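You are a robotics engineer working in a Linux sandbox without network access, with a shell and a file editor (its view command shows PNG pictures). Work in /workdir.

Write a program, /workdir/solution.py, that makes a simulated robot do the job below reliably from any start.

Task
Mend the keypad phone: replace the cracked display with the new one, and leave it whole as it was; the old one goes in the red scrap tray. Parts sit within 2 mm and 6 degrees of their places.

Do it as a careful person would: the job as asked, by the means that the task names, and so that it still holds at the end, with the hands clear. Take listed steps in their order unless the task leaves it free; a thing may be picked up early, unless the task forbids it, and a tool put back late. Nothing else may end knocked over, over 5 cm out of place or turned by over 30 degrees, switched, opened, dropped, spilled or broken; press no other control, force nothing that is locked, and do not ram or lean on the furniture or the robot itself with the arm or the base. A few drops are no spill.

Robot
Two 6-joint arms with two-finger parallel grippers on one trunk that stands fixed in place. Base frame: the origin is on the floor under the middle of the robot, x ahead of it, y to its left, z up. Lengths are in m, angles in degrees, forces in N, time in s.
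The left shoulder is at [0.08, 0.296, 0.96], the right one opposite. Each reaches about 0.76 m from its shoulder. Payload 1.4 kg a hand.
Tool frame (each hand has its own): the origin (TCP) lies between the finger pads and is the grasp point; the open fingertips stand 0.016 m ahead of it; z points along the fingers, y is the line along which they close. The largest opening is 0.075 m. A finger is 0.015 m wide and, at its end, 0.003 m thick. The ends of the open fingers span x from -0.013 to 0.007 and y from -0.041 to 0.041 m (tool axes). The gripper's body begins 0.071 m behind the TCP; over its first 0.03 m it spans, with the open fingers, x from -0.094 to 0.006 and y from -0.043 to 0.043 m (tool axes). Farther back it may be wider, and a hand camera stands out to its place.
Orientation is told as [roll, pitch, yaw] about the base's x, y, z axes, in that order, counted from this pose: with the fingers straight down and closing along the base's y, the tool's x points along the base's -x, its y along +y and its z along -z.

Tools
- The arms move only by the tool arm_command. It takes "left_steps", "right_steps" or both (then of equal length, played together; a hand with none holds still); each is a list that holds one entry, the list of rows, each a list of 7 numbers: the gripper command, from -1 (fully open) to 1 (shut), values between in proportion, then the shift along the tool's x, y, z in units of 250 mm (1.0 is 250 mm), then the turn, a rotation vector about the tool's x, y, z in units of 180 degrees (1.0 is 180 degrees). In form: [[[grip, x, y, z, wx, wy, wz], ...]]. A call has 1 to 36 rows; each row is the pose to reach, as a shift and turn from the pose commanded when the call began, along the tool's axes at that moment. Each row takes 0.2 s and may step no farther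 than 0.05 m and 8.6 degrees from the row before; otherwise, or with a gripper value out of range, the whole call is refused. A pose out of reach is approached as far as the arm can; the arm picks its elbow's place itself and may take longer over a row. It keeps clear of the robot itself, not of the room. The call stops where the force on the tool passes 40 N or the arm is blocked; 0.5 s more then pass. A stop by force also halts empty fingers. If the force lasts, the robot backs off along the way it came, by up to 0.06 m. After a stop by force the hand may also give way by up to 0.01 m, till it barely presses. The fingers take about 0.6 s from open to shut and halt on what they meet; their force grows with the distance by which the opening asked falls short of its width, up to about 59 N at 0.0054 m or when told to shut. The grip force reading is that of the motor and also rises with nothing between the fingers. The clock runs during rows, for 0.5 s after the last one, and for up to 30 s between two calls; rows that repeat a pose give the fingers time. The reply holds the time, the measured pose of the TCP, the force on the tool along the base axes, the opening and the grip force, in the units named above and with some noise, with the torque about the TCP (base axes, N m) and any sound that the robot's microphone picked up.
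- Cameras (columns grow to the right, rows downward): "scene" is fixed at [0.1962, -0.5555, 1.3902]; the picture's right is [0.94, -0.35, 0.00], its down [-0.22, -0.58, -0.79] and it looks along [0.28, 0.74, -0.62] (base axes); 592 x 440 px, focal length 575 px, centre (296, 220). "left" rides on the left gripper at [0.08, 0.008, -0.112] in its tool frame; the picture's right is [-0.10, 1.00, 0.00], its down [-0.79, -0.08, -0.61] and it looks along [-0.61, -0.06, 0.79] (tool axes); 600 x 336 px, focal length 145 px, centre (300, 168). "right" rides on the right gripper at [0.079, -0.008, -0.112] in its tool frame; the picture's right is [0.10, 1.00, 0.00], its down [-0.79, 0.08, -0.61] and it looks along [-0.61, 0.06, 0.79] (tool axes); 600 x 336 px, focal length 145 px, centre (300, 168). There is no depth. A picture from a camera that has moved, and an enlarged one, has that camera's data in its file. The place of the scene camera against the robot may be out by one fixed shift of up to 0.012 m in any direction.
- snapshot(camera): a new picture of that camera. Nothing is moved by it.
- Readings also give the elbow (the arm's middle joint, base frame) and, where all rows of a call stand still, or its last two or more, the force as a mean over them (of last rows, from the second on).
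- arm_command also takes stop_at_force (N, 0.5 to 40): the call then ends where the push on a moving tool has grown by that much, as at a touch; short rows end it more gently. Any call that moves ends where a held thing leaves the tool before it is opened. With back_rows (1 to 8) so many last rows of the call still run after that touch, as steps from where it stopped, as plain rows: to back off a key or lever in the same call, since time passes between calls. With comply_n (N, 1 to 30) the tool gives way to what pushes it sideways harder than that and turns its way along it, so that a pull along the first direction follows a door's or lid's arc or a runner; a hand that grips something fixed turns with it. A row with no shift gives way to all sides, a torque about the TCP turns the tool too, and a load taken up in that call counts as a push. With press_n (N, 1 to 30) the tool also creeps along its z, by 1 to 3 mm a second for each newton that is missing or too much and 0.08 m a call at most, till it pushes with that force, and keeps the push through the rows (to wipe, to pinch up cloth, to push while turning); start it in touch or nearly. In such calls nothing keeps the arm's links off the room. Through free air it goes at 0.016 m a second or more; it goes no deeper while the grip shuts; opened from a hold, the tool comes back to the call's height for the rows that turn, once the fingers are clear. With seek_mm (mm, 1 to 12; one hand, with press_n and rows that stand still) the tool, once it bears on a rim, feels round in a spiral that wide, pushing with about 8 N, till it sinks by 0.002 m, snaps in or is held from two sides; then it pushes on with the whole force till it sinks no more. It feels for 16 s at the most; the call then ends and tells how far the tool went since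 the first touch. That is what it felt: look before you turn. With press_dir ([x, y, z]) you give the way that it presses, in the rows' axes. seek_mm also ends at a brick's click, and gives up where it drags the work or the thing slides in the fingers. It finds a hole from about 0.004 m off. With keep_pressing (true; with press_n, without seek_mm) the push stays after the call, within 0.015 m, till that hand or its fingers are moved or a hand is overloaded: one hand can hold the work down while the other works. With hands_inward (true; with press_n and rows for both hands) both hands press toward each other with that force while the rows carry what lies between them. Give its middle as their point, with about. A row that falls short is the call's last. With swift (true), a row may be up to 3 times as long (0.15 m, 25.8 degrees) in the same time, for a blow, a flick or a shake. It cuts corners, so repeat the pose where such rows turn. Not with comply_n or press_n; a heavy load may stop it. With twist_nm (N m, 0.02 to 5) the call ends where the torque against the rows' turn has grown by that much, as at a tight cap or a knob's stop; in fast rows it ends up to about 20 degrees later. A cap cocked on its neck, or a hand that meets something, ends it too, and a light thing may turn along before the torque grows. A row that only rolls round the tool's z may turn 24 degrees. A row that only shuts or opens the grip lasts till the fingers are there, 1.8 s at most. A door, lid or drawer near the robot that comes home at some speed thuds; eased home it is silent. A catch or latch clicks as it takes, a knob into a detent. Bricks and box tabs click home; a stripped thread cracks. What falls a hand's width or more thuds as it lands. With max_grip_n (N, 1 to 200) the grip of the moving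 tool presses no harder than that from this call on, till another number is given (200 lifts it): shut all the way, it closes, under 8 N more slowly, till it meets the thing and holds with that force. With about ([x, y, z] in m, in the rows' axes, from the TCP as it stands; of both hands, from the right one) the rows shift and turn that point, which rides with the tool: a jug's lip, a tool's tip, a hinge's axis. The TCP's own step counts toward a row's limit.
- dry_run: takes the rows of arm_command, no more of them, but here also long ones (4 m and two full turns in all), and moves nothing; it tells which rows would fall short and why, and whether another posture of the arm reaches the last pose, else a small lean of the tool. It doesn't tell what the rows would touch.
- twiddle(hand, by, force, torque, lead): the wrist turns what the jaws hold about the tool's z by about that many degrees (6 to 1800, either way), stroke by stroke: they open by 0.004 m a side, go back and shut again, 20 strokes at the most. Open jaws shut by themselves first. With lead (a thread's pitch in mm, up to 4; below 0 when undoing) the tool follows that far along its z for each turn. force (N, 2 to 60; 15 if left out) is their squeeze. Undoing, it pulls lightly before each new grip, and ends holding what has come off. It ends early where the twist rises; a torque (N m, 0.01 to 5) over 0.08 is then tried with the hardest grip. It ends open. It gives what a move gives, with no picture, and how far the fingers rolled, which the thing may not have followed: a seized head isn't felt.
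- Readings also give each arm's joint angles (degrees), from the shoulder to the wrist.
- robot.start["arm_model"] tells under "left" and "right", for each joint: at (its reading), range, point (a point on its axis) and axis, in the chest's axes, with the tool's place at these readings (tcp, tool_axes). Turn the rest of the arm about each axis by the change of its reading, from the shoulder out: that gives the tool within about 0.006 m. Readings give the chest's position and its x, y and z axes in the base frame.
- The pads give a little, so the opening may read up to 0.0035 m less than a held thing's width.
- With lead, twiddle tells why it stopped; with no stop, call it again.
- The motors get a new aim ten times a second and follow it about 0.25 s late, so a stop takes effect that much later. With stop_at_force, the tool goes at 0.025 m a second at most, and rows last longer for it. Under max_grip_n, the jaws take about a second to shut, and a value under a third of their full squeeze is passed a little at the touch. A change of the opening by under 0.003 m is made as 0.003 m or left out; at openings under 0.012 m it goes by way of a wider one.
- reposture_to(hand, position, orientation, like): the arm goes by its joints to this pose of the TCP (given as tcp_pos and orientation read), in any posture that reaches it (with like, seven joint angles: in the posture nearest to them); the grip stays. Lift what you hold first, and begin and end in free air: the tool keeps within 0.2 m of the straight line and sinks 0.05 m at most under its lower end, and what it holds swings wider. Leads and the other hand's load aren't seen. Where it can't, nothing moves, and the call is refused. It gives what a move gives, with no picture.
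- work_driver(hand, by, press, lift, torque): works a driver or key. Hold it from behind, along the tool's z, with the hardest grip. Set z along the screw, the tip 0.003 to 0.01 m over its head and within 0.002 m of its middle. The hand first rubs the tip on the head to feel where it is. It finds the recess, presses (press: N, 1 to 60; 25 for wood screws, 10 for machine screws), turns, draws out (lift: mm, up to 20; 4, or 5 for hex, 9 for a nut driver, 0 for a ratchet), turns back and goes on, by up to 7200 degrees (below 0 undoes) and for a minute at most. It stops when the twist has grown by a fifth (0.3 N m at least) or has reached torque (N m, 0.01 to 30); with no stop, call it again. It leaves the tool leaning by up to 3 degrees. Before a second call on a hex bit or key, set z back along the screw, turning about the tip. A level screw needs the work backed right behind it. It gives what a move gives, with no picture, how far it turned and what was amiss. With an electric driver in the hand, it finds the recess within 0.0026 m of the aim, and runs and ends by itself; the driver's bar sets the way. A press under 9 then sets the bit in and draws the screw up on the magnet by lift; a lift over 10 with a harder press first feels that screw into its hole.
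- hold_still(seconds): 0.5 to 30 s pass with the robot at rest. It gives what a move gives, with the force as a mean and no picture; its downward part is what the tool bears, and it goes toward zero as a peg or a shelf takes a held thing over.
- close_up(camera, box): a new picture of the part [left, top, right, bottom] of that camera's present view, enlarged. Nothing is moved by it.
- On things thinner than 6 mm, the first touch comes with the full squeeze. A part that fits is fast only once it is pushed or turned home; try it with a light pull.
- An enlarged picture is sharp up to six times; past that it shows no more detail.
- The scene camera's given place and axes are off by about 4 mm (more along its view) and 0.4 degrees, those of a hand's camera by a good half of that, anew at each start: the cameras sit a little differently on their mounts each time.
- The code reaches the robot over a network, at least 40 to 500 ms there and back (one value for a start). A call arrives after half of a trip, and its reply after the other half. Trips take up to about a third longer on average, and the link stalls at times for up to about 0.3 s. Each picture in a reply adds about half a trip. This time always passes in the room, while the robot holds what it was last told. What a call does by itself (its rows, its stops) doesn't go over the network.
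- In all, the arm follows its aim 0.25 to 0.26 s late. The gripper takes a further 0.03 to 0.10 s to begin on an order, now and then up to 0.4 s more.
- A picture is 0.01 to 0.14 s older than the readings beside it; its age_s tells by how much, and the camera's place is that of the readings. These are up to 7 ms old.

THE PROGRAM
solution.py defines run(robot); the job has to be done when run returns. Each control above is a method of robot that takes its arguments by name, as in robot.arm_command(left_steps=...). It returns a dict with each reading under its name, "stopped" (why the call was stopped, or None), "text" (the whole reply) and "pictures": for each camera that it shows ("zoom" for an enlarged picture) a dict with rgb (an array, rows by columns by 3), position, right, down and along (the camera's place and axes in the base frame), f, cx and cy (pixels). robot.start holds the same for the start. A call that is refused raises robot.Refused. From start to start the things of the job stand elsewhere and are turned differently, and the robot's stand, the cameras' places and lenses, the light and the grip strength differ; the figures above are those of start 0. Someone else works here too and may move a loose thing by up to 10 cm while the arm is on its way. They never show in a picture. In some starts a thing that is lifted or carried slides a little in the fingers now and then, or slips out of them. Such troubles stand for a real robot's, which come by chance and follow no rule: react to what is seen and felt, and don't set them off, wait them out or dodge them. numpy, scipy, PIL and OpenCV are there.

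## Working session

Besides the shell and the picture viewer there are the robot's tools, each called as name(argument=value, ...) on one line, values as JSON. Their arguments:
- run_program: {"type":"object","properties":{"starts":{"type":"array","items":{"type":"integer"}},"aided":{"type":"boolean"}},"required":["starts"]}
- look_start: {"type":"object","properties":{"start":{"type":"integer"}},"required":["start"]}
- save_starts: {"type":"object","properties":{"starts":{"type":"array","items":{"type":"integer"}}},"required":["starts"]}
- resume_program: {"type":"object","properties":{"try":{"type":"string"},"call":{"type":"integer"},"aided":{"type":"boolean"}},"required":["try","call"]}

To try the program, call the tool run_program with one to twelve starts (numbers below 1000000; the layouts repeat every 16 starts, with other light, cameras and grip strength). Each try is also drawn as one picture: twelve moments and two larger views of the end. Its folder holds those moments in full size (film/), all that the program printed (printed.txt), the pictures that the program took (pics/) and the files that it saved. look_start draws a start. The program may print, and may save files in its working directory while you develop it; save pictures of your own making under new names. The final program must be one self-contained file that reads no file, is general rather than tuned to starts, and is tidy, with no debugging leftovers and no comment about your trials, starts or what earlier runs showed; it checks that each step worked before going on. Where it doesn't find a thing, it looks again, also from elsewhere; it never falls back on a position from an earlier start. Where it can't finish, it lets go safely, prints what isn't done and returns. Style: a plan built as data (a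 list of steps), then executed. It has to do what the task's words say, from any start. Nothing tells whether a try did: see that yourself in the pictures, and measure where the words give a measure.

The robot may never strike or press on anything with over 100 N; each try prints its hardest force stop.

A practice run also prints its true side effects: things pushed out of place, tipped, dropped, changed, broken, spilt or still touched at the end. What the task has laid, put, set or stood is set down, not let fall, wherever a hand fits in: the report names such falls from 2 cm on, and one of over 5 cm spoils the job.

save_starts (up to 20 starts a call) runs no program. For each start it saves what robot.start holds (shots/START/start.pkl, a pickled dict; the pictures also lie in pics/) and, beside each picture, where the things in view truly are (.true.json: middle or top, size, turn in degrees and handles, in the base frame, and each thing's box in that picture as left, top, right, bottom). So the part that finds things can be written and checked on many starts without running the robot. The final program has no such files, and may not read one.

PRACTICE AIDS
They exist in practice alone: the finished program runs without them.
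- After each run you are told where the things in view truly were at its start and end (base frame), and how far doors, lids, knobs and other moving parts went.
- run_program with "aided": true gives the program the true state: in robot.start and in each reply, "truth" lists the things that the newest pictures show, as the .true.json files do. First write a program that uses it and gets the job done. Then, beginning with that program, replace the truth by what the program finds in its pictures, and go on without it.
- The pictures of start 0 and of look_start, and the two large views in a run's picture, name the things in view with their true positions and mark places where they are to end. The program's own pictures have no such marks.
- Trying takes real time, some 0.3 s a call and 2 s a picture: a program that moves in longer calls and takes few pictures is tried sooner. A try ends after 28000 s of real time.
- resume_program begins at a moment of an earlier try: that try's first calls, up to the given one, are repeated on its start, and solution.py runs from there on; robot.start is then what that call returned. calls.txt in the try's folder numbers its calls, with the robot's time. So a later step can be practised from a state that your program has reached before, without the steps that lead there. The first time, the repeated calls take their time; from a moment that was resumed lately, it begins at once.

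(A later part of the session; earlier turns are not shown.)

```bash
cd /workdir; cat src/a_vision.py
```

```text
"""Replace the cracked display of the keypad phone.

Lengths are in mm and angles in degrees. Poses are 4 x 4 matrices in the frame of the repair jig:
its origin is on the table under the middle of the phone, x points to the keypad and z up.
Things are located by fitting solid models to the colour borders in the hand cameras' pictures.
"""
import copy

import cv2
import numpy as np
from scipy.spatial.transform import Rotation


class Trouble(Exception):
    """A step did not go as planned."""


# ---------------------------------------------------------------- geometry

def frame(shift=(0, 0, 0), turn=(0, 0, 0)):
    pose = np.eye(4)
    pose[:3, :3] = Rotation.from_rotvec(turn, degrees=True).as_matrix()
    pose[:3, 3] = shift
    return pose


def inv(pose):
    return np.linalg.inv(pose)


def apply(pose, points):
    return points @ pose[:3, :3].T + pose[:3, 3]


def twist(pose):
    return np.r_[pose[:3, 3], Rotation.from_matrix(pose[:3, :3]).as_rotvec(degrees=True)]


def gap(a, b):
    """Shift and turn from pose a to pose b, along the axes that both are given in."""
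    turn = Rotation.from_matrix(b[:3, :3] @ a[:3, :3].T).as_rotvec(degrees=True)
    return np.r_[b[:3, 3] - a[:3, 3], turn]


def raised(pose, height):
    return frame((0, 0, height)) @ pose


def heading(pose):
    return np.degrees(np.arctan2(pose[1, 0], pose[0, 0]))


def flat(x, y, z, yaw=0):
    return frame((x, y, z), (0, 0, yaw))


# ---------------------------------------------------------------- solid models

COLOURS = dict(  # red, green, blue, how far the log brightness may vary, and if unusual, the hue
    table=(150, 120, 85, .3), plate=(180, 185, 195, .25), plate_side=(115, 105, 100, .4),
    orange=(170, 80, 45, .25), orange_side=(105, 42, 18, .3), black=(42, 43, 45, .3),
    blue=(48, 68, 125, .35), yellow=(175, 130, 20, .35), white=(200, 202, 205, .25),
    red=(180, 55, 48, .3), red_side=(135, 33, 28, .3), green=(60, 145, 80, .3),
    glass=(30, 34, 42, .5), teal=(10, 135, 180, .3), finger=(52, 51, 50, .3),
    circuit=(50, 90, 72, .4), ivory=(200, 202, 190, .25), steel=(135, 143, 155, .45),
    steel_side=(100, 92, 78, .5), grey=(150, 153, 157, .35), backdrop=(150, 145, 135, .3, .5),
    unknown=(110, 110, 110, 9))
PAINTS = list(COLOURS)


def shade(rgb):
    """Log brightness, and two log colour ratios that shadows hardly change."""
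    r, g, b = np.moveaxis(np.log(np.asarray(rgb, np.float32) + 20), -1, 0)
    return np.stack([(r + g + b) / 3, r - g, b - g], -1)


SHADES = shade([COLOURS[name][:3] for name in PAINTS])
SPREADS = np.array([np.diag(np.r_[colour[3], np.resize(colour[4:] or .035, 2)]) ** 2 + np.outer(hue, hue)
                    for colour, hue in zip(COLOURS.values(), SHADES * [0, .25, .25])])


def outline(box, z, radii):
    (x0, x1), (y0, y1) = sorted(box[:2]), sorted(box[2:])
    points = []
    for k, (x, y, dx, dy) in enumerate([(x1, y1, -1, -1), (x0, y1, 1, -1),
                                        (x0, y0, 1, 1), (x1, y0, -1, 1)]):
        for a in np.radians(90 * k + np.linspace(0, 90, 5 if radii[k] else 1)):
            points.append([x + radii[k] * (dx + np.cos(a)), y + radii[k] * (dy + np.sin(a)), z])
    return np.array(points)


class Solid:
    """A block over the box (x0, x1, y0, y1) that may taper to another box at its top.

    `edges` names those that are looked for: t(op), b(ottom) and v(ertical).
    """

    def __init__(self, box, z0, z1, paint, radii=(0, 0, 0, 0), top=None, side=None, edges='tbv'):
        low, high = outline(box, z0, radii), outline(top or box, z1, radii)
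        normals = np.cross(np.roll(low, -1, 0) - low, high - low)
        normals /= np.linalg.norm(normals, axis=1)[:, None]
        self.planes = np.vstack([[0, 0, 1, -z1], [0, 0, -1, z0],
                                 np.c_[normals, -(normals * low).sum(1)]])
        ends = dict(t=(high, np.roll(high, -1, 0)), b=(low, np.roll(low, -1, 0)), v=(low, high))
        self.edges = np.concatenate([np.zeros((0, 2, 3))] + [np.stack(ends[k], 1) for k in edges])
        side = side or (paint + '_side' if paint + '_side' in COLOURS else paint)
        self.paints = np.array([PAINTS.index(paint)] + [PAINTS.index(side)] * (len(low) + 1))
        self.corners = np.vstack([low, high])

    def moved(self, pose):
        other = copy.copy(self)
        other.corners, other.edges = apply(pose, self.corners), apply(pose, self.edges)
        other.planes = self.planes @ inv(pose)
        return other


def corners(solids):
    return np.vstack([solid.corners for solid in solids])


def cast(scene, rays):
    """Depth and paint where the rays meet a scene of (solids, pose in the camera) pairs."""
    depth = np.full(len(rays), np.inf)
    paint = np.full(len(rays), PAINTS.index('unknown'))
    for solids, pose in scene:
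        origin, ways = inv(pose)[:3, 3], rays @ pose[:3, :3]
        for solid in solids:
            seen = apply(pose, solid.corners)
            near = np.arange(len(rays))
            if seen[:, 2].min() > 1:
                span = seen[:, :2] / seen[:, 2:]
                near = near[((rays[:, :2] >= span.min(0)) & (rays[:, :2] <= span.max(0))).all(1)]
            slope = ways[near] @ solid.planes[:, :3].T + 1e-12
            reach = -(solid.planes[:, :3] @ origin + solid.planes[:, 3]) / slope
            entries = np.where(slope < 0, reach, -np.inf)
            entry, leave = entries.max(1), np.where(slope > 0, reach, np.inf).min(1)
            hit = (entry <= leave) & (entry > 0) & (entry < depth[near])
            depth[near[hit]] = entry[hit]
            paint[near[hit]] = solid.paints[entries.argmax(1)[hit]]
    return depth, paint


# ---------------------------------------------------------------- seeing

class Picture:
    def __init__(self, data):
        self.rgb = data['rgb']  #dev
        self.smooth = cv2.GaussianBlur(data['rgb'].astype(np.float32), (0, 0), .7)
        self.size = np.array(self.smooth.shape[1::-1])
        self.focal, self.centre = data['f'], np.array([data['cx'], data['cy']]) - .5
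        self.pose = frame(np.array(data['position']) * 1000)
        axes = np.array([data['right'], data['down'], data['along']]).T
        self.pose[:3, :3] = Rotation.from_matrix(axes).as_matrix()

    def project(self, points):
        return self.centre + self.focal * points[..., :2] / np.maximum(points[..., 2:], 10)

    def rays(self, pixels):
        return np.c_[(pixels - self.centre) / self.focal, np.ones(len(pixels))]

    def holds(self, pixels):
        return ((pixels > 3) & (pixels < self.size - 4)).all(-1)

    def sample(self, pixels):
        pixels = pixels.astype(np.float32)
        return cv2.remap(self.smooth, pixels[..., 0], pixels[..., 1], cv2.INTER_LINEAR,
                         borderMode=cv2.BORDER_REPLICATE)


class Borders:
    """Points on a model's edges at which a change of colour should show in the picture."""

    def __init__(self, picture, solids, pose, others, spacing=5):
        self.picture = picture
        edges = np.concatenate([solid.edges for solid in solids])
        ends = picture.project(apply(pose, edges))
        counts = np.minimum(np.linalg.norm(ends[:, 1] - ends[:, 0], axis=1) / spacing + .5, 150)
        counts = counts.astype(int)
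        edges = np.repeat(edges, counts, axis=0)
        shares = np.concatenate([(np.arange(n) + .5) / max(n, 1) for n in counts])
        self.ways = edges[:, 1] - edges[:, 0]
        self.points = edges[:, 0] + self.ways * shares[:, None]
        pixels, normals = self.in_picture(pose)
        beside = pixels + np.array([-2, -.05, .05, 2])[:, None, None] * normals
        depth, paint = cast([(solids, pose)] + others, picture.rays(beside.reshape(-1, 2)))
        depth, paint = depth.reshape(4, -1), paint.reshape(4, -1)
        step = SHADES[paint[3]] - SHADES[paint[0]]
        metric = np.linalg.inv(SPREADS[paint[0]] + SPREADS[paint[3]])
        own_depth = apply(pose, self.points)[:, 2]
        keep = (picture.holds(pixels) & (own_depth > 20) & (depth[1:3].min(0) > own_depth - .4)
                & (paint[0] == paint[1]) & (paint[2] == paint[3])
                & (paint != PAINTS.index('unknown')).all(0)
                & (np.einsum('ni,nij,nj->n', step, metric, step) > 2))
        self.points, self.ways = self.points[keep], self.ways[keep]
        self.step, self.metric = step[keep], metric[keep]
        self.weights = np.einsum('nij,nj->ni', self.metric, self.step)

    def in_picture(self, pose):
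        pixels = self.picture.project(apply(pose, self.points))
        along = self.picture.project(apply(pose, self.points + 1e-4 * self.ways)) - pixels
        along /= np.linalg.norm(along, axis=1)[:, None] + 1e-12
        return pixels, np.c_[-along[:, 1], along[:, 0]]

    def match(self, pose, reach):
        """For each point the nearest such change within reach: place, normal and strength."""
        pixels, normals = self.in_picture(pose)
        offsets = np.arange(-reach - 2, reach + 2.01, .5)
        lines = pixels[:, None] + offsets[:, None] * normals[:, None]
        along = (normals[:, ::-1] * [1, -1])[:, None]
        profile = sum(self.picture.sample(lines + k * along) for k in (-1.5, 0, 1.5)) / 3
        offsets = offsets[4:-4]
        slope = np.linalg.norm(profile[:, 5:-3] - profile[:, 3:-5], axis=2)
        step = shade(profile[:, 8:]) - shade(profile[:, :-8])
        size = (self.weights * self.step).sum(1)[:, None]
        share = np.maximum(np.einsum('ntc,nc->nt', step, self.weights) / size, 0)
        likeness = share * np.sqrt(size / (((step @ self.metric) * step).sum(2) + 1e-6))
        peak = np.zeros_like(slope)
        peak[:, 1:-1] = (slope[:, 1:-1] >= slope[:, :-2]) & (slope[:, 1:-1] > slope[:, 2:])
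        score = (peak * np.minimum(share / .4, 1 + .1 * np.minimum(share, 1))
                 * np.clip((likeness - .3) / .4, 0, 1) * np.minimum(slope / 5, 1))
        best = np.clip((score * np.exp(-.5 * (offsets / reach) ** 2)).argmax(1), 1, len(offsets) - 2)
        rows = np.arange(len(best))
        a, b, c = (slope[rows, best + k] for k in (-1, 0, 1))
        found = offsets[best] + .25 * np.clip((a - c) / np.minimum(a - 2 * b + c, -1e-6), -1, 1)
        strength = np.minimum(score[rows, best], 1)
        return pixels + found[:, None] * normals, normals, strength * (strength > .2)


class Fit:
    """A model's pose in the camera, refined from a guess that is good to about `leeway`.

    `quality` is the share of the expected borders that the picture bears out.
    """

    def __init__(self, picture, solids, guess, others, leeway, reaches=(8, 5, 3, 2, 2)):
        self.pose, self.quality, self.count = guess, 0., 0
        prior = self.certainty = np.diag(np.array(leeway, float) ** -2)
        for reach in reaches:
            borders = Borders(picture, solids, self.pose, others)
            if len(borders.points) < 15:
                self.quality = 0.
                return
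            goals, normals, strength = borders.match(self.pose, reach)
            for _ in range(4):
                seen = apply(self.pose, borders.points)
                miss = ((goals - picture.project(seen)) * normals).sum(1)
                push = np.c_[normals, -(normals * seen[:, :2]).sum(1) / seen[:, 2]]
                push = push * (picture.focal / seen[:, 2:]) @ self.pose[:3, :3]
                effect = np.c_[push, np.radians(np.cross(borders.points, push))]
                weight = strength / (1 + (3 * miss / reach) ** 2) ** 2 / 4
                self.certainty = effect.T @ (effect * weight[:, None]) + prior
                move = np.linalg.solve(self.certainty, effect.T @ (weight * miss)
                                       + prior @ twist(inv(self.pose) @ guess))
                self.pose = self.pose @ frame(move[:3], move[3:])
            borne_out = (strength > 0) & (np.abs(miss) < 1.2)
            self.quality, self.count = borne_out.mean(), borne_out.sum()
            self.points, self.good = borders.points, borne_out  #dev


HUE_FIRST = np.float32([1, 6, 6])


def align(picture, solids, guess, others, span, turn=0):
    """The shift and turn of a guessed pose in its own plane that suits the picture best."""
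    borders = Borders(picture, solids, guess, others, spacing=9)
    if len(borders.points) < 8:
        return guess
    blur = max(2, span / 12 * picture.focal / guess[2, 3] / 1.5)
    image = cv2.GaussianBlur(shade(picture.smooth), (0, 0), blur) * HUE_FIRST
    slopes = np.dstack([cv2.Sobel(image, -1, 1, 0), cv2.Sobel(image, -1, 0, 1)]) / 8
    slopes /= np.linalg.norm(slopes, axis=2, keepdims=True) + .08 / blur
    colour = borders.weights / HUE_FIRST
    colour /= np.linalg.norm(colour, axis=1)[:, None]
    x, y = np.meshgrid(*[np.linspace(-span, span, 25)] * 2)
    shifts = np.c_[x.ravel(), y.ravel(), np.zeros(x.size)]
    best = (-1, guess)
    for yaw in np.linspace(-turn, turn, 2 * int(np.ceil(turn / 2.5)) + 1):
        pose = guess @ flat(0, 0, 0, yaw)
        normals = borders.in_picture(pose)[1]
        wanted = np.c_[normals[:, :1] * colour, normals[:, 1:] * colour].astype(np.float32)
        points = apply(pose, borders.points) + (shifts @ guess[:3, :3].T)[:, None]
        pixels = np.round(picture.project(points)).astype(int)
        inside = picture.holds(pixels)
        pixels[~inside] = 0
        agreement = np.einsum('snc,nc->sn', slopes[pixels[..., 1], pixels[..., 0]], wanted)
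        scores = (np.maximum(agreement, 0) ** 2 * inside).mean(1)
        if scores.max() > best[0]:
            best = (scores.max(), guess @ flat(*shifts[scores.argmax()], yaw))
    return best[1]


def from_above(picture, view, box, height, grain):
    """The level plane at that height as a map of shades, its points, and their pixels."""
    x, y = np.meshgrid(np.arange(box[0], box[1], grain), np.arange(box[2], box[3], grain))
    points = np.dstack([x, y, np.full(x.shape, height)])
    pixels = picture.project(apply(view, points))
    return shade(picture.sample(pixels)), points, pixels


def sightings(picture, view, solids, foot, box, yaws, ground='table', count=3, grain=2.):
    """The upright poses in a box of the table at which the picture looks most like a model."""
    def softened(shades):
        return cv2.GaussianBlur(np.float32(shades * [1, 3, 3]), (0, 0), 1)

    extent = corners(solids)
    top, radius = extent[:, 2].max(), np.linalg.norm(extent[:, :2], axis=1).max() + 6
    slant = inv(view)[:3, 3] - [np.mean(box[:2]), np.mean(box[2:]), foot]
    shear = np.eye(4)
    shear[:2, 2:] = np.outer(slant[:2] / slant[2], [-1, top])
    steps = np.arange(-int(radius / grain), int(radius / grain) + 1) * grain
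    wider = np.array(box) + [-radius, radius, -radius, radius]
    image, points, _ = from_above(picture, view, wider, foot + top, grain)
    tint = image - SHADES[PAINTS.index('table')]
    bare = (np.abs(tint) < [.6, .2, .2]).all(2)
    image = softened(image - (np.median(tint[bare], axis=0) if bare.mean() > .1 else 0))
    found, far = [], frame((0, 0, 5000), (180, 0, 0))
    floor = [Solid(centred(900, 900), -5, 0, ground, edges='')]
    for yaw in yaws:
        seen = [solid.moved(shear @ flat(0, 0, 0, yaw)) for solid in solids]
        size = np.abs(corners(seen)[:, :2]).max(0) + 3
        x, y = np.meshgrid(steps[np.abs(steps) <= size[0]], steps[np.abs(steps) <= size[1]])
        rays = np.c_[x.ravel() / 5000, -y.ravel() / 5000, np.ones(x.size)]
        pattern = softened(SHADES[cast([(seen + floor, far)], rays)[1].reshape(x.shape)])
        contrast = ((pattern - SHADES[PAINTS.index(ground)] * [1, 3, 3]) ** 2).sum()
        scores = 1 - cv2.matchTemplate(image, pattern, cv2.TM_SQDIFF) / contrast
        scores = np.float32(scores)
        for _ in range(count):
            row, column = np.unravel_index(scores.argmax(), scores.shape)
            place = points[row + x.shape[0] // 2, column + x.shape[1] // 2]
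            found.append((scores[row, column], flat(place[0], place[1], foot, yaw)))
            cv2.circle(scores, (int(column), int(row)), int(radius / grain / 2), -1, -1)
    chosen = []
    for score, pose in sorted(found, key=lambda entry: -entry[0]):
        apart = all(np.linalg.norm(gap(pose, other)[:2]) > radius / 2 for other in chosen)
        if score > .2 and apart and len(chosen) < count:
            chosen.append(pose)
            print('     sighting', round(float(score), 2), np.round(pose[:2, 3]), round(heading(pose)))  #dev
    return chosen
```

```bash
cd /workdir; cat src/b_models.py src/c_arm.py
```

```text
# ---------------------------------------------------------------- the things

BOTH = (-1, 1)
TABLE = [Solid((-900, 900, -900, 900), -5, 0, 'table', edges='')]


def centred(x, y):
    return -x, x, -y, y


def jig_model():
    solids = [Solid(centred(88, 43), 0, 8, 'plate', [6] * 4, edges='t'),
              Solid((-30, 30, -41.5, -34), 8, 8.05, 'unknown', edges=''),
              Solid(centred(55, 16), 8, 20.6, 'unknown', edges='')]
    for s in BOTH:
        solids += [Solid((s * 28, s * 40, t * 27.6, t * 33.5), 8, 23.8, 'orange') for t in BOTH]
        solids += [Solid((s * 67, s * 72.5, -13, 13), 8, 23.8, 'orange'),
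                   Solid((s * 65.1, s * 67, -13, 13), 8, 23.8, 'unknown', edges='')]
    return solids


def body_model():
    solids = [Solid(centred(65, 26), 0, 8.4, 'black', [7] * 4),
              Solid(centred(60.2, 22.15), 8, 8.42, 'circuit', edges='t'),
              Solid((9.1, 48.2, -19.1, 19.1), 8.4, 10, 'ivory', edges='t'),
              Solid((-58.6, -51.6, -7.4, 7.4), 8.4, 12, 'plate', side='unknown', edges='t'),
              Solid((48.3, 49.6, -19.3, 19.3), 8.4, 11.5, 'black', top=(49.4, 49.6, -19.3, 19.3))]
    for s in BOTH:
        solids += [Solid((-43.35, -4.65, s * 16.85, s * 18), 8.4, 10.2, 'ivory',
                         top=(-43.35, -4.65, s * 17.25, s * 18)),
                   Solid((s * 19.35 - 24, s * 20.5 - 24, -16.85, 16.85), 8.4, 10.2, 'ivory',
                         top=(s * 19.75 - 24, s * 20.5 - 24, -16.85, 16.85)),
                   Solid((1.7, 48.3, s * 19.3, s * 20.6), 8.4, 11.5, 'black',
                         top=(1.7, 48.3, s * 20.4, s * 20.6))]
    return solids


def display_model():
    return [Solid(centred(19, 16.5), 0, 5, 'ivory'),
            Solid(centred(17.5, 15), 4.9, 5.02, 'glass', edges='t')]


def retainer_model():
    solids = [Solid((22, 31, -10, 10), 0, 1.5, 'steel', edges='t')]
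    for s in BOTH:
        solids += [Solid((-22, 22, s * 15, s * 19.5), 5.8, 6.8, 'steel', edges='t'),
                   Solid((s * 16.9, s * 22, -15, 15), 5.8, 6.8, 'steel', edges='t'),
                   Solid((-22, 22, s * 18.5, s * 19.5), 0, 5.8, 'unknown', edges=''),
                   Solid((s * 21, s * 22, -19.5, 19.5), 0, 5.8, 'unknown', edges='')]
    return solids


def keypad_model():
    solids = [Solid(centred(23, 19), 0, 1.6, 'grey'), Solid(centred(21, 17), 1.6, 9.2, 'black')]
    for row, x in enumerate(np.arange(-2, 3) * 8.34):
        for y, paint in zip((-11.15, 0, 11.15), ['white'] * 3 if row else ['green', 'white', 'red']):
            solids.append(Solid((x - 3.72, x + 3.72, y - 5.12, y + 5.12), 9.2, 9.22, paint, edges='t'))
    return solids


def cover_model():
    low, high = 7.6, 9.2
    solids = [Solid((-6.5, 2.8, -26, 26), low, high, 'blue', top=(-6.5, 2.8, -25, 25))]
    for s, end, radii in ((-1, -42.5, (0, 7, 7, 0)), (1, 47.3, (7, 0, 0, 7))):
        solids += [Solid((end + s * 2, s * 65, -26, 26), 0, low, 'blue', radii),
                   Solid((end, s * 65, -26, 26), low, high, 'blue', radii, (end, s * 64, -25, 25)),
                   Solid((-44.5, 49.3, s * 24, s * 26), 0, low, 'blue')]
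        for x0, x1, y in ((-42.5, -6.5, 15.5), (2.8, 47.3, 17.75)):
            solids.append(Solid((x0, x1, s * y, s * 26), low, high, 'blue', top=(x0, x1, s * y, s * 25)))
    return solids


def guard_model():
    return ([Solid(centred(4.45, 28.95), 11.6, 13.8, 'yellow')]
            + [Solid((-4.5, 4.5, s * 26.3, s * 28.95), 0, 11.6, 'yellow') for s in BOTH])


def tray_model():
    solids = [Solid(centred(55, 45), 0, 4, 'red', edges='')]
    for s in BOTH:
        solids += [Solid((-60, 60, s * 45, s * 50), 0, 22, 'red'),
                   Solid((s * 55, s * 60, -45, 45), 0, 22, 'red')]
    return solids


def board_model():
    return [Solid(centred(45, 40), 0, 3, 'teal')]


def finger_model(opening):
    sections = [(16, -4, 7, 0, 2.75), (1.8, -16.9, 7, 0, 5.26),
                (-11.5, -24.4, 7.1, 0, 7.55), (-45, -44.5, 7.2, .3, 21.4)]
    solids = []
    for s in BOTH:
        cuts = [(z, (x0, x1, s * (opening / 2 + y0), s * (opening / 2 + y1)))
                for z, x0, x1, y0, y1 in sections]
        solids += [Solid(box, z0, z1, 'finger', top=top, edges='tv')
                   for (z1, top), (z0, box) in zip(cuts, cuts[1:])]
    return solids


# ---------------------------------------------------------------- the arms

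JOINTS = [0, 1, 3, 4, 5, 6]                       # the readings that belong to real joints
DOWN = np.diag([-1., 1., -1., 1.])                # the tool with its fingers straight down
TIPS = frame((1.5, 0, 16))                        # the middle of the fingertips in the tool frame
WIDE_OPEN = 75.
LAGS = np.array([[-.3, -1.05, -.5, -.45, -.4, -.25],    # what friction keeps from each joint after
                 [-.17, -.9, -.5, -.17, -.27, -.2],     # a long and a short move back,
                 [.17, .8, .15, .17, .27, .2],          # and a short and a long move forth
                 [.23, .85, .3, .4, .4, .25]])


def hand_pose(tips, turn=0, tilt=0):
    """The tool with its fingertips at a point, turned about the vertical and leaning back."""
    return frame(tips, (0, 0, turn)) @ DOWN @ frame(turn=(0, -tilt, 0)) @ inv(TIPS)


def read_pose(reply, side):
    pose = frame(np.array(reply[side + '_tcp_pos']) * 1000)
    pose[:3, :3] = Rotation.from_euler('xyz', reply[side + '_orientation'], degrees=True).as_matrix()
    return pose @ DOWN


def steps_between(a, b):
    """The way from pose a to pose b in steps that a row may take."""
    span = twist(inv(a) @ b)
    count = int(max(np.linalg.norm(span[:3]) / 45, np.linalg.norm(span[3:]) / 8)) + 1
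    return [a @ frame(span[:3] * k / count, span[3:] * k / count) for k in range(1, count + 1)]


class Chain:
    """An arm's kinematics in the robot's base frame."""

    def __init__(self, start, side):
        model = start['arm_model'][side]
        chest = np.array([0, 0, start['chest position'][2]])
        self.at, self.limits = np.array(model['at'])[JOINTS], np.array(model['range'])[JOINTS]
        self.points = (np.array(model['point'])[JOINTS] + chest) * 1000
        self.axes = np.array(model['axis'])[JOINTS]
        self.axes /= np.linalg.norm(self.axes, axis=1)[:, None]
        self.tool = frame((np.array(model['tcp']) + chest) * 1000)
        self.tool[:3, :3] = Rotation.from_matrix(np.array(model['tool_axes']).T).as_matrix()

    def motion(self, angles):
        """The tool's pose, and how it changes with each joint."""
        turns = Rotation.from_rotvec(self.axes * (angles - self.at)[:, None], degrees=True)
        link, axes, points = np.eye(4), [], []
        for axis, point, turn in zip(self.axes, self.points, turns.as_matrix()):
            axes.append(link[:3, :3] @ axis)
            points.append(apply(link, point))
            link[:3, :3] = link[:3, :3] @ turn
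            link[:3, 3] = points[-1] - link[:3, :3] @ point
        pose = link @ self.tool
        return pose, np.c_[np.radians(np.cross(axes, pose[:3, 3] - points)), axes].T

    def pose(self, angles):
        return self.motion(angles)[0]

    def solve(self, goal, angles):
        """The joint angles nearest to those given that reach a pose, and whether they do."""
        angles, scale = np.array(angles, float), np.array([1, 1, 1, 3, 3, 3])
        for _ in range(30):
            pose, effect = self.motion(angles)
            miss, effect = gap(pose, goal) * scale, effect * scale[:, None]
            if np.abs(miss).max() < 1e-3:
                return angles, True
            move = np.linalg.solve(effect.T @ effect + 1e-3 * np.eye(6), effect.T @ miss)
            angles += move * min(1, 30 / np.abs(move).max())
        return angles, False


class Arm:
    """One arm, with a Kalman filter that learns from its camera where the hand truly is.

    The filter's state: six joint offsets, six backlashes, and the robot's place (x, y, z, yaw).
    """

    def __init__(self, robot, side):
        self.robot, self.side = robot, side
        self.chain = Chain(robot.start, side)
        self.angles, self.slack = self.chain.at.copy(), np.zeros(6)
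        self.state = np.r_[np.zeros(6), .15, np.zeros(9)]
        self.doubt = np.diag(np.r_[1, 2, 3, 3, 2, 2, np.full(6, .07), 15, 15, 10, 2] ** 2)
        self.take(robot.start)
        self.aim, self.opening = read_pose(robot.start, side), WIDE_OPEN
        self.lens = Picture(robot.start['pictures'][side])
        self.eye = inv(self.aim) @ self.lens.pose
        self.calibrated, self.sounds = False, ''

    def take(self, reply):
        """Take in a reply's readings."""
        self.width = reply[self.side + '_grip_width'] * 1000
        self.force = np.array(reply[self.side + '_force'])
        angles = np.array(reply[self.side + '_joint angles'])[JOINTS]
        pose, effect = self.chain.motion(angles)
        angles += np.linalg.solve(effect.T @ effect + np.eye(6),
                                  effect.T @ gap(pose, read_pose(reply, self.side)))
        change, self.angles = angles - self.angles, angles
        self.slack = np.clip(self.slack - change / .15, -1, 1)
        change = np.abs(change)
        self.doubt[:6, :6] += np.diag(.04 ** 2 * np.minimum(1, change / .3) + .03 ** 2 * change)

    def base(self, state=None):
        return flat(*(self.state if state is None else state)[12:16])

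    def tool(self, state=None):
        state = self.state if state is None else state
        return self.base(state) @ self.chain.pose(self.angles + state[:6] + state[6:12] * self.slack)

    def view(self):
        """The jig frame as the camera sees it."""
        return inv(self.tool() @ self.eye)

    def correct(self, fit, place, loose=False):
        """Learn from the fit of a thing at a place; a loose thing's place is corrected with it."""
        def placed(state):
            return place @ flat(state[16], state[17], 0, state[18])

        def miss(state):
            return twist(inv(self.tool(state) @ self.eye @ fit.pose) @ placed(state))

        state = before = np.r_[self.state, 0, 0, 0]
        doubt = np.diag(np.r_[np.zeros(16), np.full(3, 1e4 * loose)])
        doubt[:16, :16] = self.doubt
        noise = np.linalg.inv(fit.certainty) + .05 ** 2 * np.eye(6)
        for _ in range(3):
            error = miss(state)
            effect = np.array([(miss(state + d) - error) / .01 for d in .01 * np.eye(19)]).T
            gain = doubt @ effect.T @ np.linalg.inv(effect @ doubt @ effect.T + noise)
            state = before - gain @ (error + effect @ (before - state))
        self.state, self.doubt = state[:16], (doubt - gain @ effect @ doubt)[:16, :16]
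        return placed(state)

    def angles_for(self, goal):
        """The readings at which the tool truly has this pose, or None if it is out of reach."""
        goal = inv(self.base()) @ goal
        out = goal[:2, 3] - self.chain.points[0, :2]
        sense = np.sign(self.chain.axes[0, 2])
        swing = sense * np.degrees(np.arctan2(out[1], out[0]))
        roll = (swing - sense * heading(goal @ DOWN) + 180) % 360 - 180
        angles, solved = self.chain.solve(goal, [swing, 50, 75, 50, 90, roll])
        angles[5] = (angles[5] + 180) % 360 - 180
        angles -= self.state[:6]
        low, high = self.chain.limits.T
        if solved and (angles > low + 2).all() and (angles < high - 2).all() and angles[2] > 36:
            backlash = self.state[6:12]
            change = angles - backlash * self.slack - self.angles
            return angles - backlash * np.clip(self.slack - change / .05, -1, 1)
        return None

    def look(self, points, zoom=(2.4, 6)):
        """A close-up round these points of the jig frame."""
        size = self.lens.size
        pixels = self.lens.project(apply(self.view(), points))
        half = size / 2 / np.clip((size / (np.ptp(pixels, axis=0) + 10)).min(), *zoom)
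        middle = np.clip((pixels.min(0) + pixels.max(0)) / 2, half, size - half)
        box = [int(round(value)) for value in np.r_[middle - half, middle + half]]
        return Picture(self.robot.close_up(camera=self.side, box=box)['pictures']['zoom'])

    def send(self, aims, **options):
        """Play poses of the base frame as rows. Gives the reason if the robot stopped them."""
        aims = [step for a, b in zip([self.aim] + aims, aims) for step in steps_between(a, b)]
        for first in range(0, len(aims), 36):
            moves = [twist(inv(self.aim) @ aim) for aim in aims[first:first + 36]]
            rows = [np.r_[1 - 2 * self.opening / WIDE_OPEN, move[:3] / 250, move[3:] / 180].tolist()
                    for move in moves]
            reply = self.robot.arm_command(**{self.side + '_steps': [rows]}, **options)
            before, aimed = self.angles, self.chain.solve(self.aim, self.angles)[0]  #dev
            self.take(reply)
            self.aim = aims[first + len(rows) - 1]
            self.robot.note('send', self.side, before, aimed, self.angles, self.chain.solve(self.aim, self.angles)[0], len(rows), options, self.width, self.force)  #dev
            self.sounds += str(reply.get('heard', ''))
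            if reply['stopped']:
                self.aim = read_pose(reply, self.side)
                print('    stopped:', reply['stopped'][:110])  #dev
                return reply['stopped']
        return None

    def move(self, goal, pace=30., **options):
        """Go straight to a pose at `pace` mm a row, making up for each joint's friction."""
        angles = self.angles_for(goal)
        if angles is None:
            raise Trouble('a pose is out of reach')
        aimed = self.chain.solve(self.aim, self.angles)[0]
        change = angles - self.angles
        moving = np.abs(change) > .06
        lag = [np.interp(part, (-1, -.06, .06, 1), lags) for part, lags in zip(change, LAGS.T)]
        lag = np.where(moving, lag, aimed - self.angles)
        first, last = self.angles + lag, self.angles + lag + change * moving
        if np.abs(change).max() > 8:
            first = aimed
        ends = [self.chain.pose(first), self.chain.pose(last)]
        count = max(np.linalg.norm(gap(*ends)[:3]) / pace, np.abs(change).max() / 6)
        shares = np.linspace(0, 1, int(np.ceil(max(1.25 * count, 2))) + 1)
        aims = []
        for share in shares - .035 * np.sin(2 * np.pi * shares):
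            aims.append(self.chain.pose(first + share * (last - first)))
            aims[-1][2, 3] = (1 - share) * ends[0][2, 3] + share * ends[1][2, 3]
        return self.send(aims, **options)

    def settle(self):
        """Drop the push that a press or a stop has left on, and know the aim anew."""
        pose = self.chain.pose(self.angles + LAGS.mean(0))
        orientation = Rotation.from_matrix((pose @ DOWN)[:3, :3]).as_euler('xyz', degrees=True)
        self.take(self.robot.reposture_to(hand=self.side, position=(pose[:3, 3] / 1000).tolist(),
                                          orientation=orientation.tolist(),
                                          like=np.insert(self.angles, 2, 0).tolist()))
        self.aim = pose

    def relax(self):
        """Aim at where the arm stands, so that it neither presses nor creeps on."""
        return self.send([self.chain.pose(self.angles + LAGS.mean(0))])

    def press(self, force, **options):
        """Push straight down. Tells if something was heard to snap home."""
        self.sounds = ''
        down = (self.aim[:3, :3].T @ [0, 0, -1]).tolist()
        self.send([self.aim] * 3, press_n=force, press_dir=down, **options)
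        self.settle()
        return 'snap' in self.sounds

    def grip(self, opening, rows=4, **options):
        self.opening = opening
        return self.send([self.aim] * rows, **options)
```

```bash
cd /workdir; sed -n 1,330p src/d_job.py
```

```text
# ---------------------------------------------------------------- the workbench

TABLE_HEIGHTS = (740, 700, 780)     # where the table top is looked for, in the base frame
CLEAR = 49                          # above this height nothing on the bench is in the way


class Thing:
    """A thing on the bench. Its origin is in the middle of its underside.

    seat: its place in the phone; hold: how far above its underside the fingertips take it;
    rim: how far above the seat it meets the phone; snaps: whether it is a push fit;
    rests: the heights at which it may lie; twofold: whether it looks the same turned round.
    """

    def __init__(self, name, solids, seat=None, width=0, hold=0, rim=0, squeeze=30,
                 snaps=False, rests=(0,), twofold=False):
        self.name, self.solids, self.corners = name, solids, corners(solids)
        self.seat = self.pose = None if seat is None else frame(seat)
        self.width, self.hold, self.rim, self.squeeze = width, hold, rim, squeeze
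        self.snaps, self.rests, self.twofold = snaps, rests, twofold
        self.opening = min(WIDE_OPEN, width + 18)

    @property
    def seated(self):
        return self.seat is not None and self.pose is self.seat

    def footprint(self, pose):
        """The box of the table that it and the fingers round it take up."""
        x, y = np.abs(self.corners[:, :2]).max(0)
        if self.width:
            x, y = max(x, 20), self.opening / 2 + 6
        points = apply(pose, np.array([[s * x, t * y, 0] for s in BOTH for t in BOTH]))
        return np.array([points[:, 0].min(), points[:, 0].max(), points[:, 1].min(), points[:, 1].max()])


def make_things():
    guard = dict(width=58, hold=4, rim=11, snaps=True, twofold=True)
    display = dict(seat=(-24, 0, 29), width=33, rim=2, squeeze=20, twofold=True)
    things = [
        Thing('jig', jig_model(), (0, 0, 0)),
        Thing('body', body_model(), (0, 0, 20.6)),
        Thing('cracked display', display_model(), hold=2.8, **display),
        Thing('new display', display_model(), hold=2.3, rests=(13, 0, 3), **display),
        Thing('retainer', retainer_model(), (-24, 0, 29), width=39, hold=2.3, rim=5, snaps=True),
        Thing('keypad', keypad_model(), (25, 0, 30.6), width=34, hold=4, rim=2, squeeze=10),
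        Thing('cover', cover_model(), (0, 0, 29), width=52, hold=2.5, rim=4, snaps=True),
        Thing('top guard', guard_model(), (-53, 0, 26.3), **guard),
        Thing('bottom guard', guard_model(), (53, 0, 26.3), **guard),
        Thing('tray', tray_model(), twofold=True),
        Thing('board', board_model(), twofold=True)]
    things = {thing.name: thing for thing in things}
    things['new display'].pose = None
    return things


def overlap(a, b, margin):
    return a[0] < b[1] + margin and b[0] < a[1] + margin and a[2] < b[3] + margin and b[2] < a[3] + margin


class Bench:
    """What is known of the things on the table, and the skills that change it."""

    def __init__(self, robot):
        self.robot = robot
        self.arms = [Arm(robot, 'left'), Arm(robot, 'right')]
        self.things = make_things()
        self.held = None            # the thing in the working hand
        self.grasp = None           # its pose in the tool frame
        self.bare = None            # a map of the free table top
        self.spots = {}             # the place kept on the table for each part

    # ---- looking

    def scene(self, *without):
        """Everything else that the working camera may see."""
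        arm, view = self.arm, self.arm.view()
        scene = [(TABLE, view), (finger_model(arm.width), inv(arm.eye))]
        for thing in self.things.values():
            if thing.pose is not None and thing not in without:
                pose = inv(arm.eye) @ self.grasp if thing is self.held else view @ thing.pose
                scene.append((thing.solids, pose))
        return scene

    def assembly(self, *things):
        return [solid.moved(thing.seat) for thing in things for solid in thing.solids]

    def calibrate(self):
        """Find the camera's place on the hand from the open fingers."""
        arm = self.arm
        picture = arm.look(apply(arm.tool(), np.array([[7, -45, 18], [7, 45, 18], [0, 0, -15]])), (5, 5))
        backdrop = [([Solid(centred(5000, 5000), 1000, 1001, 'backdrop', edges='')], np.eye(4))]
        fingers, ahead = finger_model(arm.width), frame((0, 0, 150))
        facing = inv(ahead) @ inv(arm.eye)
        guess = align(picture, [solid.moved(facing) for solid in fingers], ahead, backdrop, 6) @ facing
        fit = Fit(picture, fingers, guess, backdrop, (3, 3, 3, .1, .1, .1), (12, 12, 8, 5, 3, 2))
        self.robot.note('fit', 'fingers', fit, inv(arm.eye))  #dev
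        print('  eye', F(twist(inv(fit.pose))), round(fit.quality, 2))  #dev
        if fit.quality > .6:
            arm.eye = inv(fit.pose)
        return fit.quality > .6

    def see_jig(self, picture, span=0):
        """Correct the working arm by the jig and the parts seated in it. Tells if they were seen."""
        things = [thing for thing in self.things.values() if thing.seated]
        solids, others, guess = self.assembly(*things), self.scene(*things), self.arm.view()
        if span:
            guess = align(picture, solids, guess, others, span, 6)
            fit = Fit(picture, solids, guess, others, (20, 20, 20, 5, 5, 5), (12, 12, 8, 8, 5, 3, 2, 2))
        else:
            fit = Fit(picture, solids, guess, others, (3, 3, 3, 1.5, 1.5, 1.5))
        self.robot.note('fit', 'jig', fit, self.arm.view(), self.state())  #dev
        self.quality = fit.quality
        seen = fit.quality > .6 and fit.count > 60
        if seen:
            self.arm.correct(fit, np.eye(4))
        return seen or (not span and self.see_jig(picture, 15))

    def state(self):  #dev
        return dict(poses={n: t.pose for n, t in self.things.items()}, seated=[n for n, t in self.things.items() if t.seated], held=self.held and self.held.name, grasp=self.grasp, eye=self.arm.eye, width=self.arm.width, view=self.arm.view(), side=self.arm.side)  #dev

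    def see_loose(self, thing, guess, span, turn):
        """Look for a thing near a guessed pose. If it is there, note where."""
        arm = self.arm
        margin = np.array([[s * span, t * span, 0] for s in BOTH for t in BOTH])
        picture = arm.look(apply(guess, (thing.corners + margin[:, None]).reshape(-1, 3)))
        others = self.scene(thing)
        fits = []
        for yaw in np.arange(min(0, 15 - turn), max(1, turn), 30):
            pose = align(picture, thing.solids, arm.view() @ guess @ flat(0, 0, 0, yaw), others,
                         span, min(turn, 15))
            fits.append(Fit(picture, thing.solids, pose, others, (5, 5, 3, 1.5, 1.5, 5), (12, 8, 5, 3, 2, 2)))
        fit = max(fits, key=lambda fit: fit.quality * fit.count)
        self.robot.note('fit', 'loose ' + thing.name, fit, arm.view() @ guess, self.state())  #dev
        found = inv(arm.view()) @ fit.pose
        self.quality = fit.quality  #dev
        if fit.quality < .6 or fit.count < 40 or found[2, 2] < .99 or abs(gap(guess, found)[2]) > 8:
            print('    not seen', thing.name, round(fit.quality, 2), fit.count, F(gap(guess, found)))  #dev
            return False
        thing.pose = arm.correct(fit, flat(*found[:2, 3], guess[2, 3], heading(found)), loose=True)
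        return True

    def see_held(self, picture):
        """Follow the held thing in the fingers."""
        arm, thing = self.arm, self.held
        guess, others = inv(arm.eye) @ self.grasp, self.scene(thing)
        fit = Fit(picture, thing.solids, guess, others, (1.5, .4, 1.5, .4, 2, .4))
        self.robot.note('fit', 'held ' + thing.name, fit, guess, self.state())  #dev
        self.hquality = fit.quality  #dev
        if fit.quality > .45:
            self.grasp = arm.eye @ fit.pose
        thing.pose = arm.tool() @ self.grasp
        return fit.quality > .45

    def watch_seat(self, thing):
        """One look at a part's seat, for the arm's true place and for what it holds."""
        picture = self.arm.look(apply(thing.seat, thing.corners), (2.6, 3.2))
        if not self.see_jig(picture):
            print('    jig not seen', round(self.quality, 2))  #dev
        if self.held and not self.see_held(picture):
            print('    held not seen', round(self.hquality, 2))  #dev
        return picture

    def gaze_at(self, point, distance, aside=0):
        """Bring the camera to look at a point from the arm's side of it."""
        arm = self.arm
        out = point[:2] - apply(arm.base(), arm.chain.points[0])[:2]
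        turn = np.degrees(np.arctan2(out[1], out[0])) + aside
        for tilt in range(0, 50, 5):
            pose = hand_pose((0, 0, 0), turn, tilt)
            ray = frame(turn=(0, 0, turn))[:3, :3] @ [np.sin(np.radians(tilt + 15)), 0, -np.cos(np.radians(tilt + 15))]
            pose[:3, 3] += point - distance * ray - (pose @ arm.eye)[:3, 3]
            angles = arm.angles_for(pose)
            if angles is not None and angles[2] > 50:
                self.travel(pose, None if self.held else WIDE_OPEN)
                return True
        return False

    def snapshot(self):
        return Picture(self.robot.snapshot(camera=self.arm.side)['pictures'][self.arm.side])

    def find_jig(self):
        """Search the table for the phone, and move the frame of both arms to its jig."""
        arm = self.arm
        phone = self.assembly(*[thing for thing in self.things.values() if thing.seated])
        for x, y in ((430, 100), (480, -80), (480, 280), (330, 100)):
            if not self.gaze_at(np.array([x, y, TABLE_HEIGHTS[0]]), 340):
                continue
            picture, start = self.snapshot(), copy.deepcopy((arm.state, arm.doubt))
            for height in TABLE_HEIGHTS:
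                for pose in sightings(picture, arm.view(), phone, height, (200, 700, y - 300, y + 300),
                                      range(0, 360, 15), count=3, grain=3):
                    arm.state[12:16] = np.r_[inv(pose)[:3, 3], heading(inv(pose))]
                    arm.doubt[12:16, 12:16] = np.diag([100, 100, 10, 10]) ** 2
                    if self.see_jig(arm.look(1.2 * corners(phone)), 20) and self.quality > .7:
                        return
                    arm.state, arm.doubt = copy.deepcopy(start)
        raise Trouble('the phone was not found')

    def take_bearings(self):
        """Calibrate the working arm's camera and place by a look at the jig."""
        calibrated = self.arm.calibrated
        for aside in (0, 30, -30):
            if self.gaze_at(np.array([0, -40 * (aside != 0), 30]), 230, aside):
                calibrated = self.arm.calibrated = calibrated or self.calibrate()
                picture = self.arm.look(1.2 * self.things['jig'].corners)
                if self.see_jig(picture, 30) and self.see_jig(picture) and calibrated:
                    return
        raise Trouble('the hand camera could not make out the jig')

    def search(self, thing, around, radius):
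        """Look for a loose thing round a point, from several sides if need be."""
        before, thing.pose = thing.pose, None
        ahead = 0 if before is None else heading(before)
        box = np.repeat(around[:2], 2) + radius * np.array([-1, 1, -1, 1])
        twins = [other.pose for other in self.things.values()
                 if other.pose is not None and other.width == thing.width > 0]
        for aside, distance in ((0, 300), (40, 260), (-40, 260), (0, 380)):
            if not self.gaze_at(np.r_[around[:2], 0], distance, aside):
                continue
            self.see_jig(self.arm.look(self.things['jig'].corners))
            picture = self.arm.look(np.array([[x, y, 0] for x in box[:2] for y in box[2:]]), (1, 3))
            turn = 90 if thing.twofold else 180
            for rest in thing.rests:
                for pose in sightings(picture, self.arm.view(), thing.solids, rest, box,
                                      range(-turn, turn, 10), 'teal' if rest else 'table'):
                    if all(np.linalg.norm(gap(pose, twin)[:2]) > 12 for twin in twins):
                        if self.see_loose(thing, flat(*pose[:3, 3], ahead), 12, turn):
                            print('  found', thing.name, F(twist(thing.pose)), round(self.quality, 2))  #dev
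                            return
        thing.pose = before
        raise Trouble('the %s was not found' % thing.name)

    def map_table(self):
        """Note which of the table round the jig is bare."""
        self.gaze_at(np.array([0, -50, 0]), 360)
        self.see_jig(self.arm.look(self.things['jig'].corners))
        picture = self.snapshot()
        image, points, pixels = from_above(picture, self.arm.view(), (-330, 330, -260, 60), 0, 3)
        seen = picture.holds(pixels)
        near = seen & (np.abs(points[..., 0]) < 200) & (points[..., 1] > -150)
        off = np.abs(image - np.median(image[near], axis=0))
        alike = seen & (off[..., 0] < .7) & (np.hypot(off[..., 1], off[..., 2]) < .14)
        alike = cv2.morphologyEx(alike.astype(np.uint8), cv2.MORPH_OPEN, np.ones((3, 3)))
        labels = cv2.connectedComponents(alike, connectivity=4)[1]
        main = np.bincount(labels[near & (labels > 0)]).argmax()
        self.blocked = points[labels != main][:, :2]
        self.robot.note('map', labels == main, points)  #dev

    # ---- planning

    def grasps(self, thing):
        """The ways to hold a part: (arm, tool pose in the part's frame, cost)."""
        for tilt in sorted(range(-30, 31, 5), key=abs):
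            lean = np.radians(tilt)
            depth = thing.corners[:, 2].max() - thing.hold
            tips = np.array([np.tan(lean) * depth / 2, 0, thing.hold + 5.5 * abs(np.sin(lean))])
            for arm in self.arms:
                for turn in (0, 180):
                    cost = abs(tilt) * (.5 if depth > 8 else 1) + 3 * (arm is not self.arm)
                    yield arm, flat(0, 0, 0, turn) @ hand_pose(tips, 0, tilt), cost

    def strain(self, arm, tool):
        """How ill an arm takes a pose and the way up from it; infinite if it cannot."""
        postures = [arm.angles_for(raised(tool, height)) for height in (-8, 60)]
        if any(angles is None or abs(angles[5]) > 110 or angles[2] < 42 for angles in postures):
            return np.inf
        return .4 * max(0, 62 - min(angles[2] for angles in postures))

    def best_grasp(self, thing, *poses):
        """The easiest way to hold a part at all of these poses: (cost, arm, tool pose)."""
        best = (np.inf, None, None)
        for arm, tool, cost in self.grasps(thing):
            for pose in poses:
                if cost < best[0]:
                    cost += self.strain(arm, pose @ tool)
            if cost < best[0]:
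                best = (cost, arm, tool)
        return best

    def free_spots(self, thing, near):
        """Level poses on the bare table with room for a part and the fingers, nearest first."""
        taken = [other.footprint(other.pose) for other in self.things.values()
                 if other is not thing and other.pose is not None]
        taken += [self.things[name].footprint(spot) for name, spot in self.spots.items()
                  if name != thing.name]
        points = [(x, y) for x in range(-270, 271, 10) for y in range(-190, 1, 10)]
        for x, y in sorted(points, key=lambda point: np.linalg.norm(point - near[:2])):
            box = thing.footprint(flat(x, y, 0))
            inside = (self.blocked > box[::2]) & (self.blocked < box[1::2])
            if not any(overlap(box, other, 8) for other in taken) and inside.all(1).sum() < 3:
                yield flat(x, y, 0)

    def keep_spot(self, thing, start, goal=None):
        """Choose a spot for a part, easy to reach from its start and, if given, from its goal."""
        _, arm, tool = self.best_grasp(thing, start)
        near = start[:3, 3] if goal is None else (start[:3, 3] + goal[:3, 3]) / 2
        best = (np.inf, None)
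        for spot in self.free_spots(thing, near):
            cost = np.linalg.norm(spot[:2, 3] - near[:2]) / 25
            if cost < best[0]:
                cost += self.strain(arm, spot @ tool)
            if cost < best[0] and goal is not None:
                cost += self.best_grasp(thing, spot, goal)[0]
            if cost < best[0]:
                best = (cost, spot)
        if best[1] is None:
            raise Trouble('there is no room to put the %s down' % thing.name)
        self.spots[thing.name] = best[1]
        print('  spot', thing.name, arm.side, F(best[1][:2, 3]), F(best[0]))  #dev
        return best[1]

    # ---- moving

    def travel(self, goal, opening=None):
        """Go to a pose, clear of everything on the bench."""
        arm = self.arm
        points = np.array([TIPS[:3, 3]]) if self.held is None else apply(self.grasp, self.held.corners)

        def cleared(pose):
            return raised(pose, max(0, CLEAR - apply(pose, points)[:, 2].min()))

        here = arm.tool()
        way = [cleared(here), cleared(goal), goal]
        for pose, last, pace in zip(way, [here] + way, (15, 30, 15)):
            if np.abs(gap(last, pose)).max() > 3:
                self.checked(arm.move(pose, pace))
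            if opening is not None:
                arm.opening = opening
```

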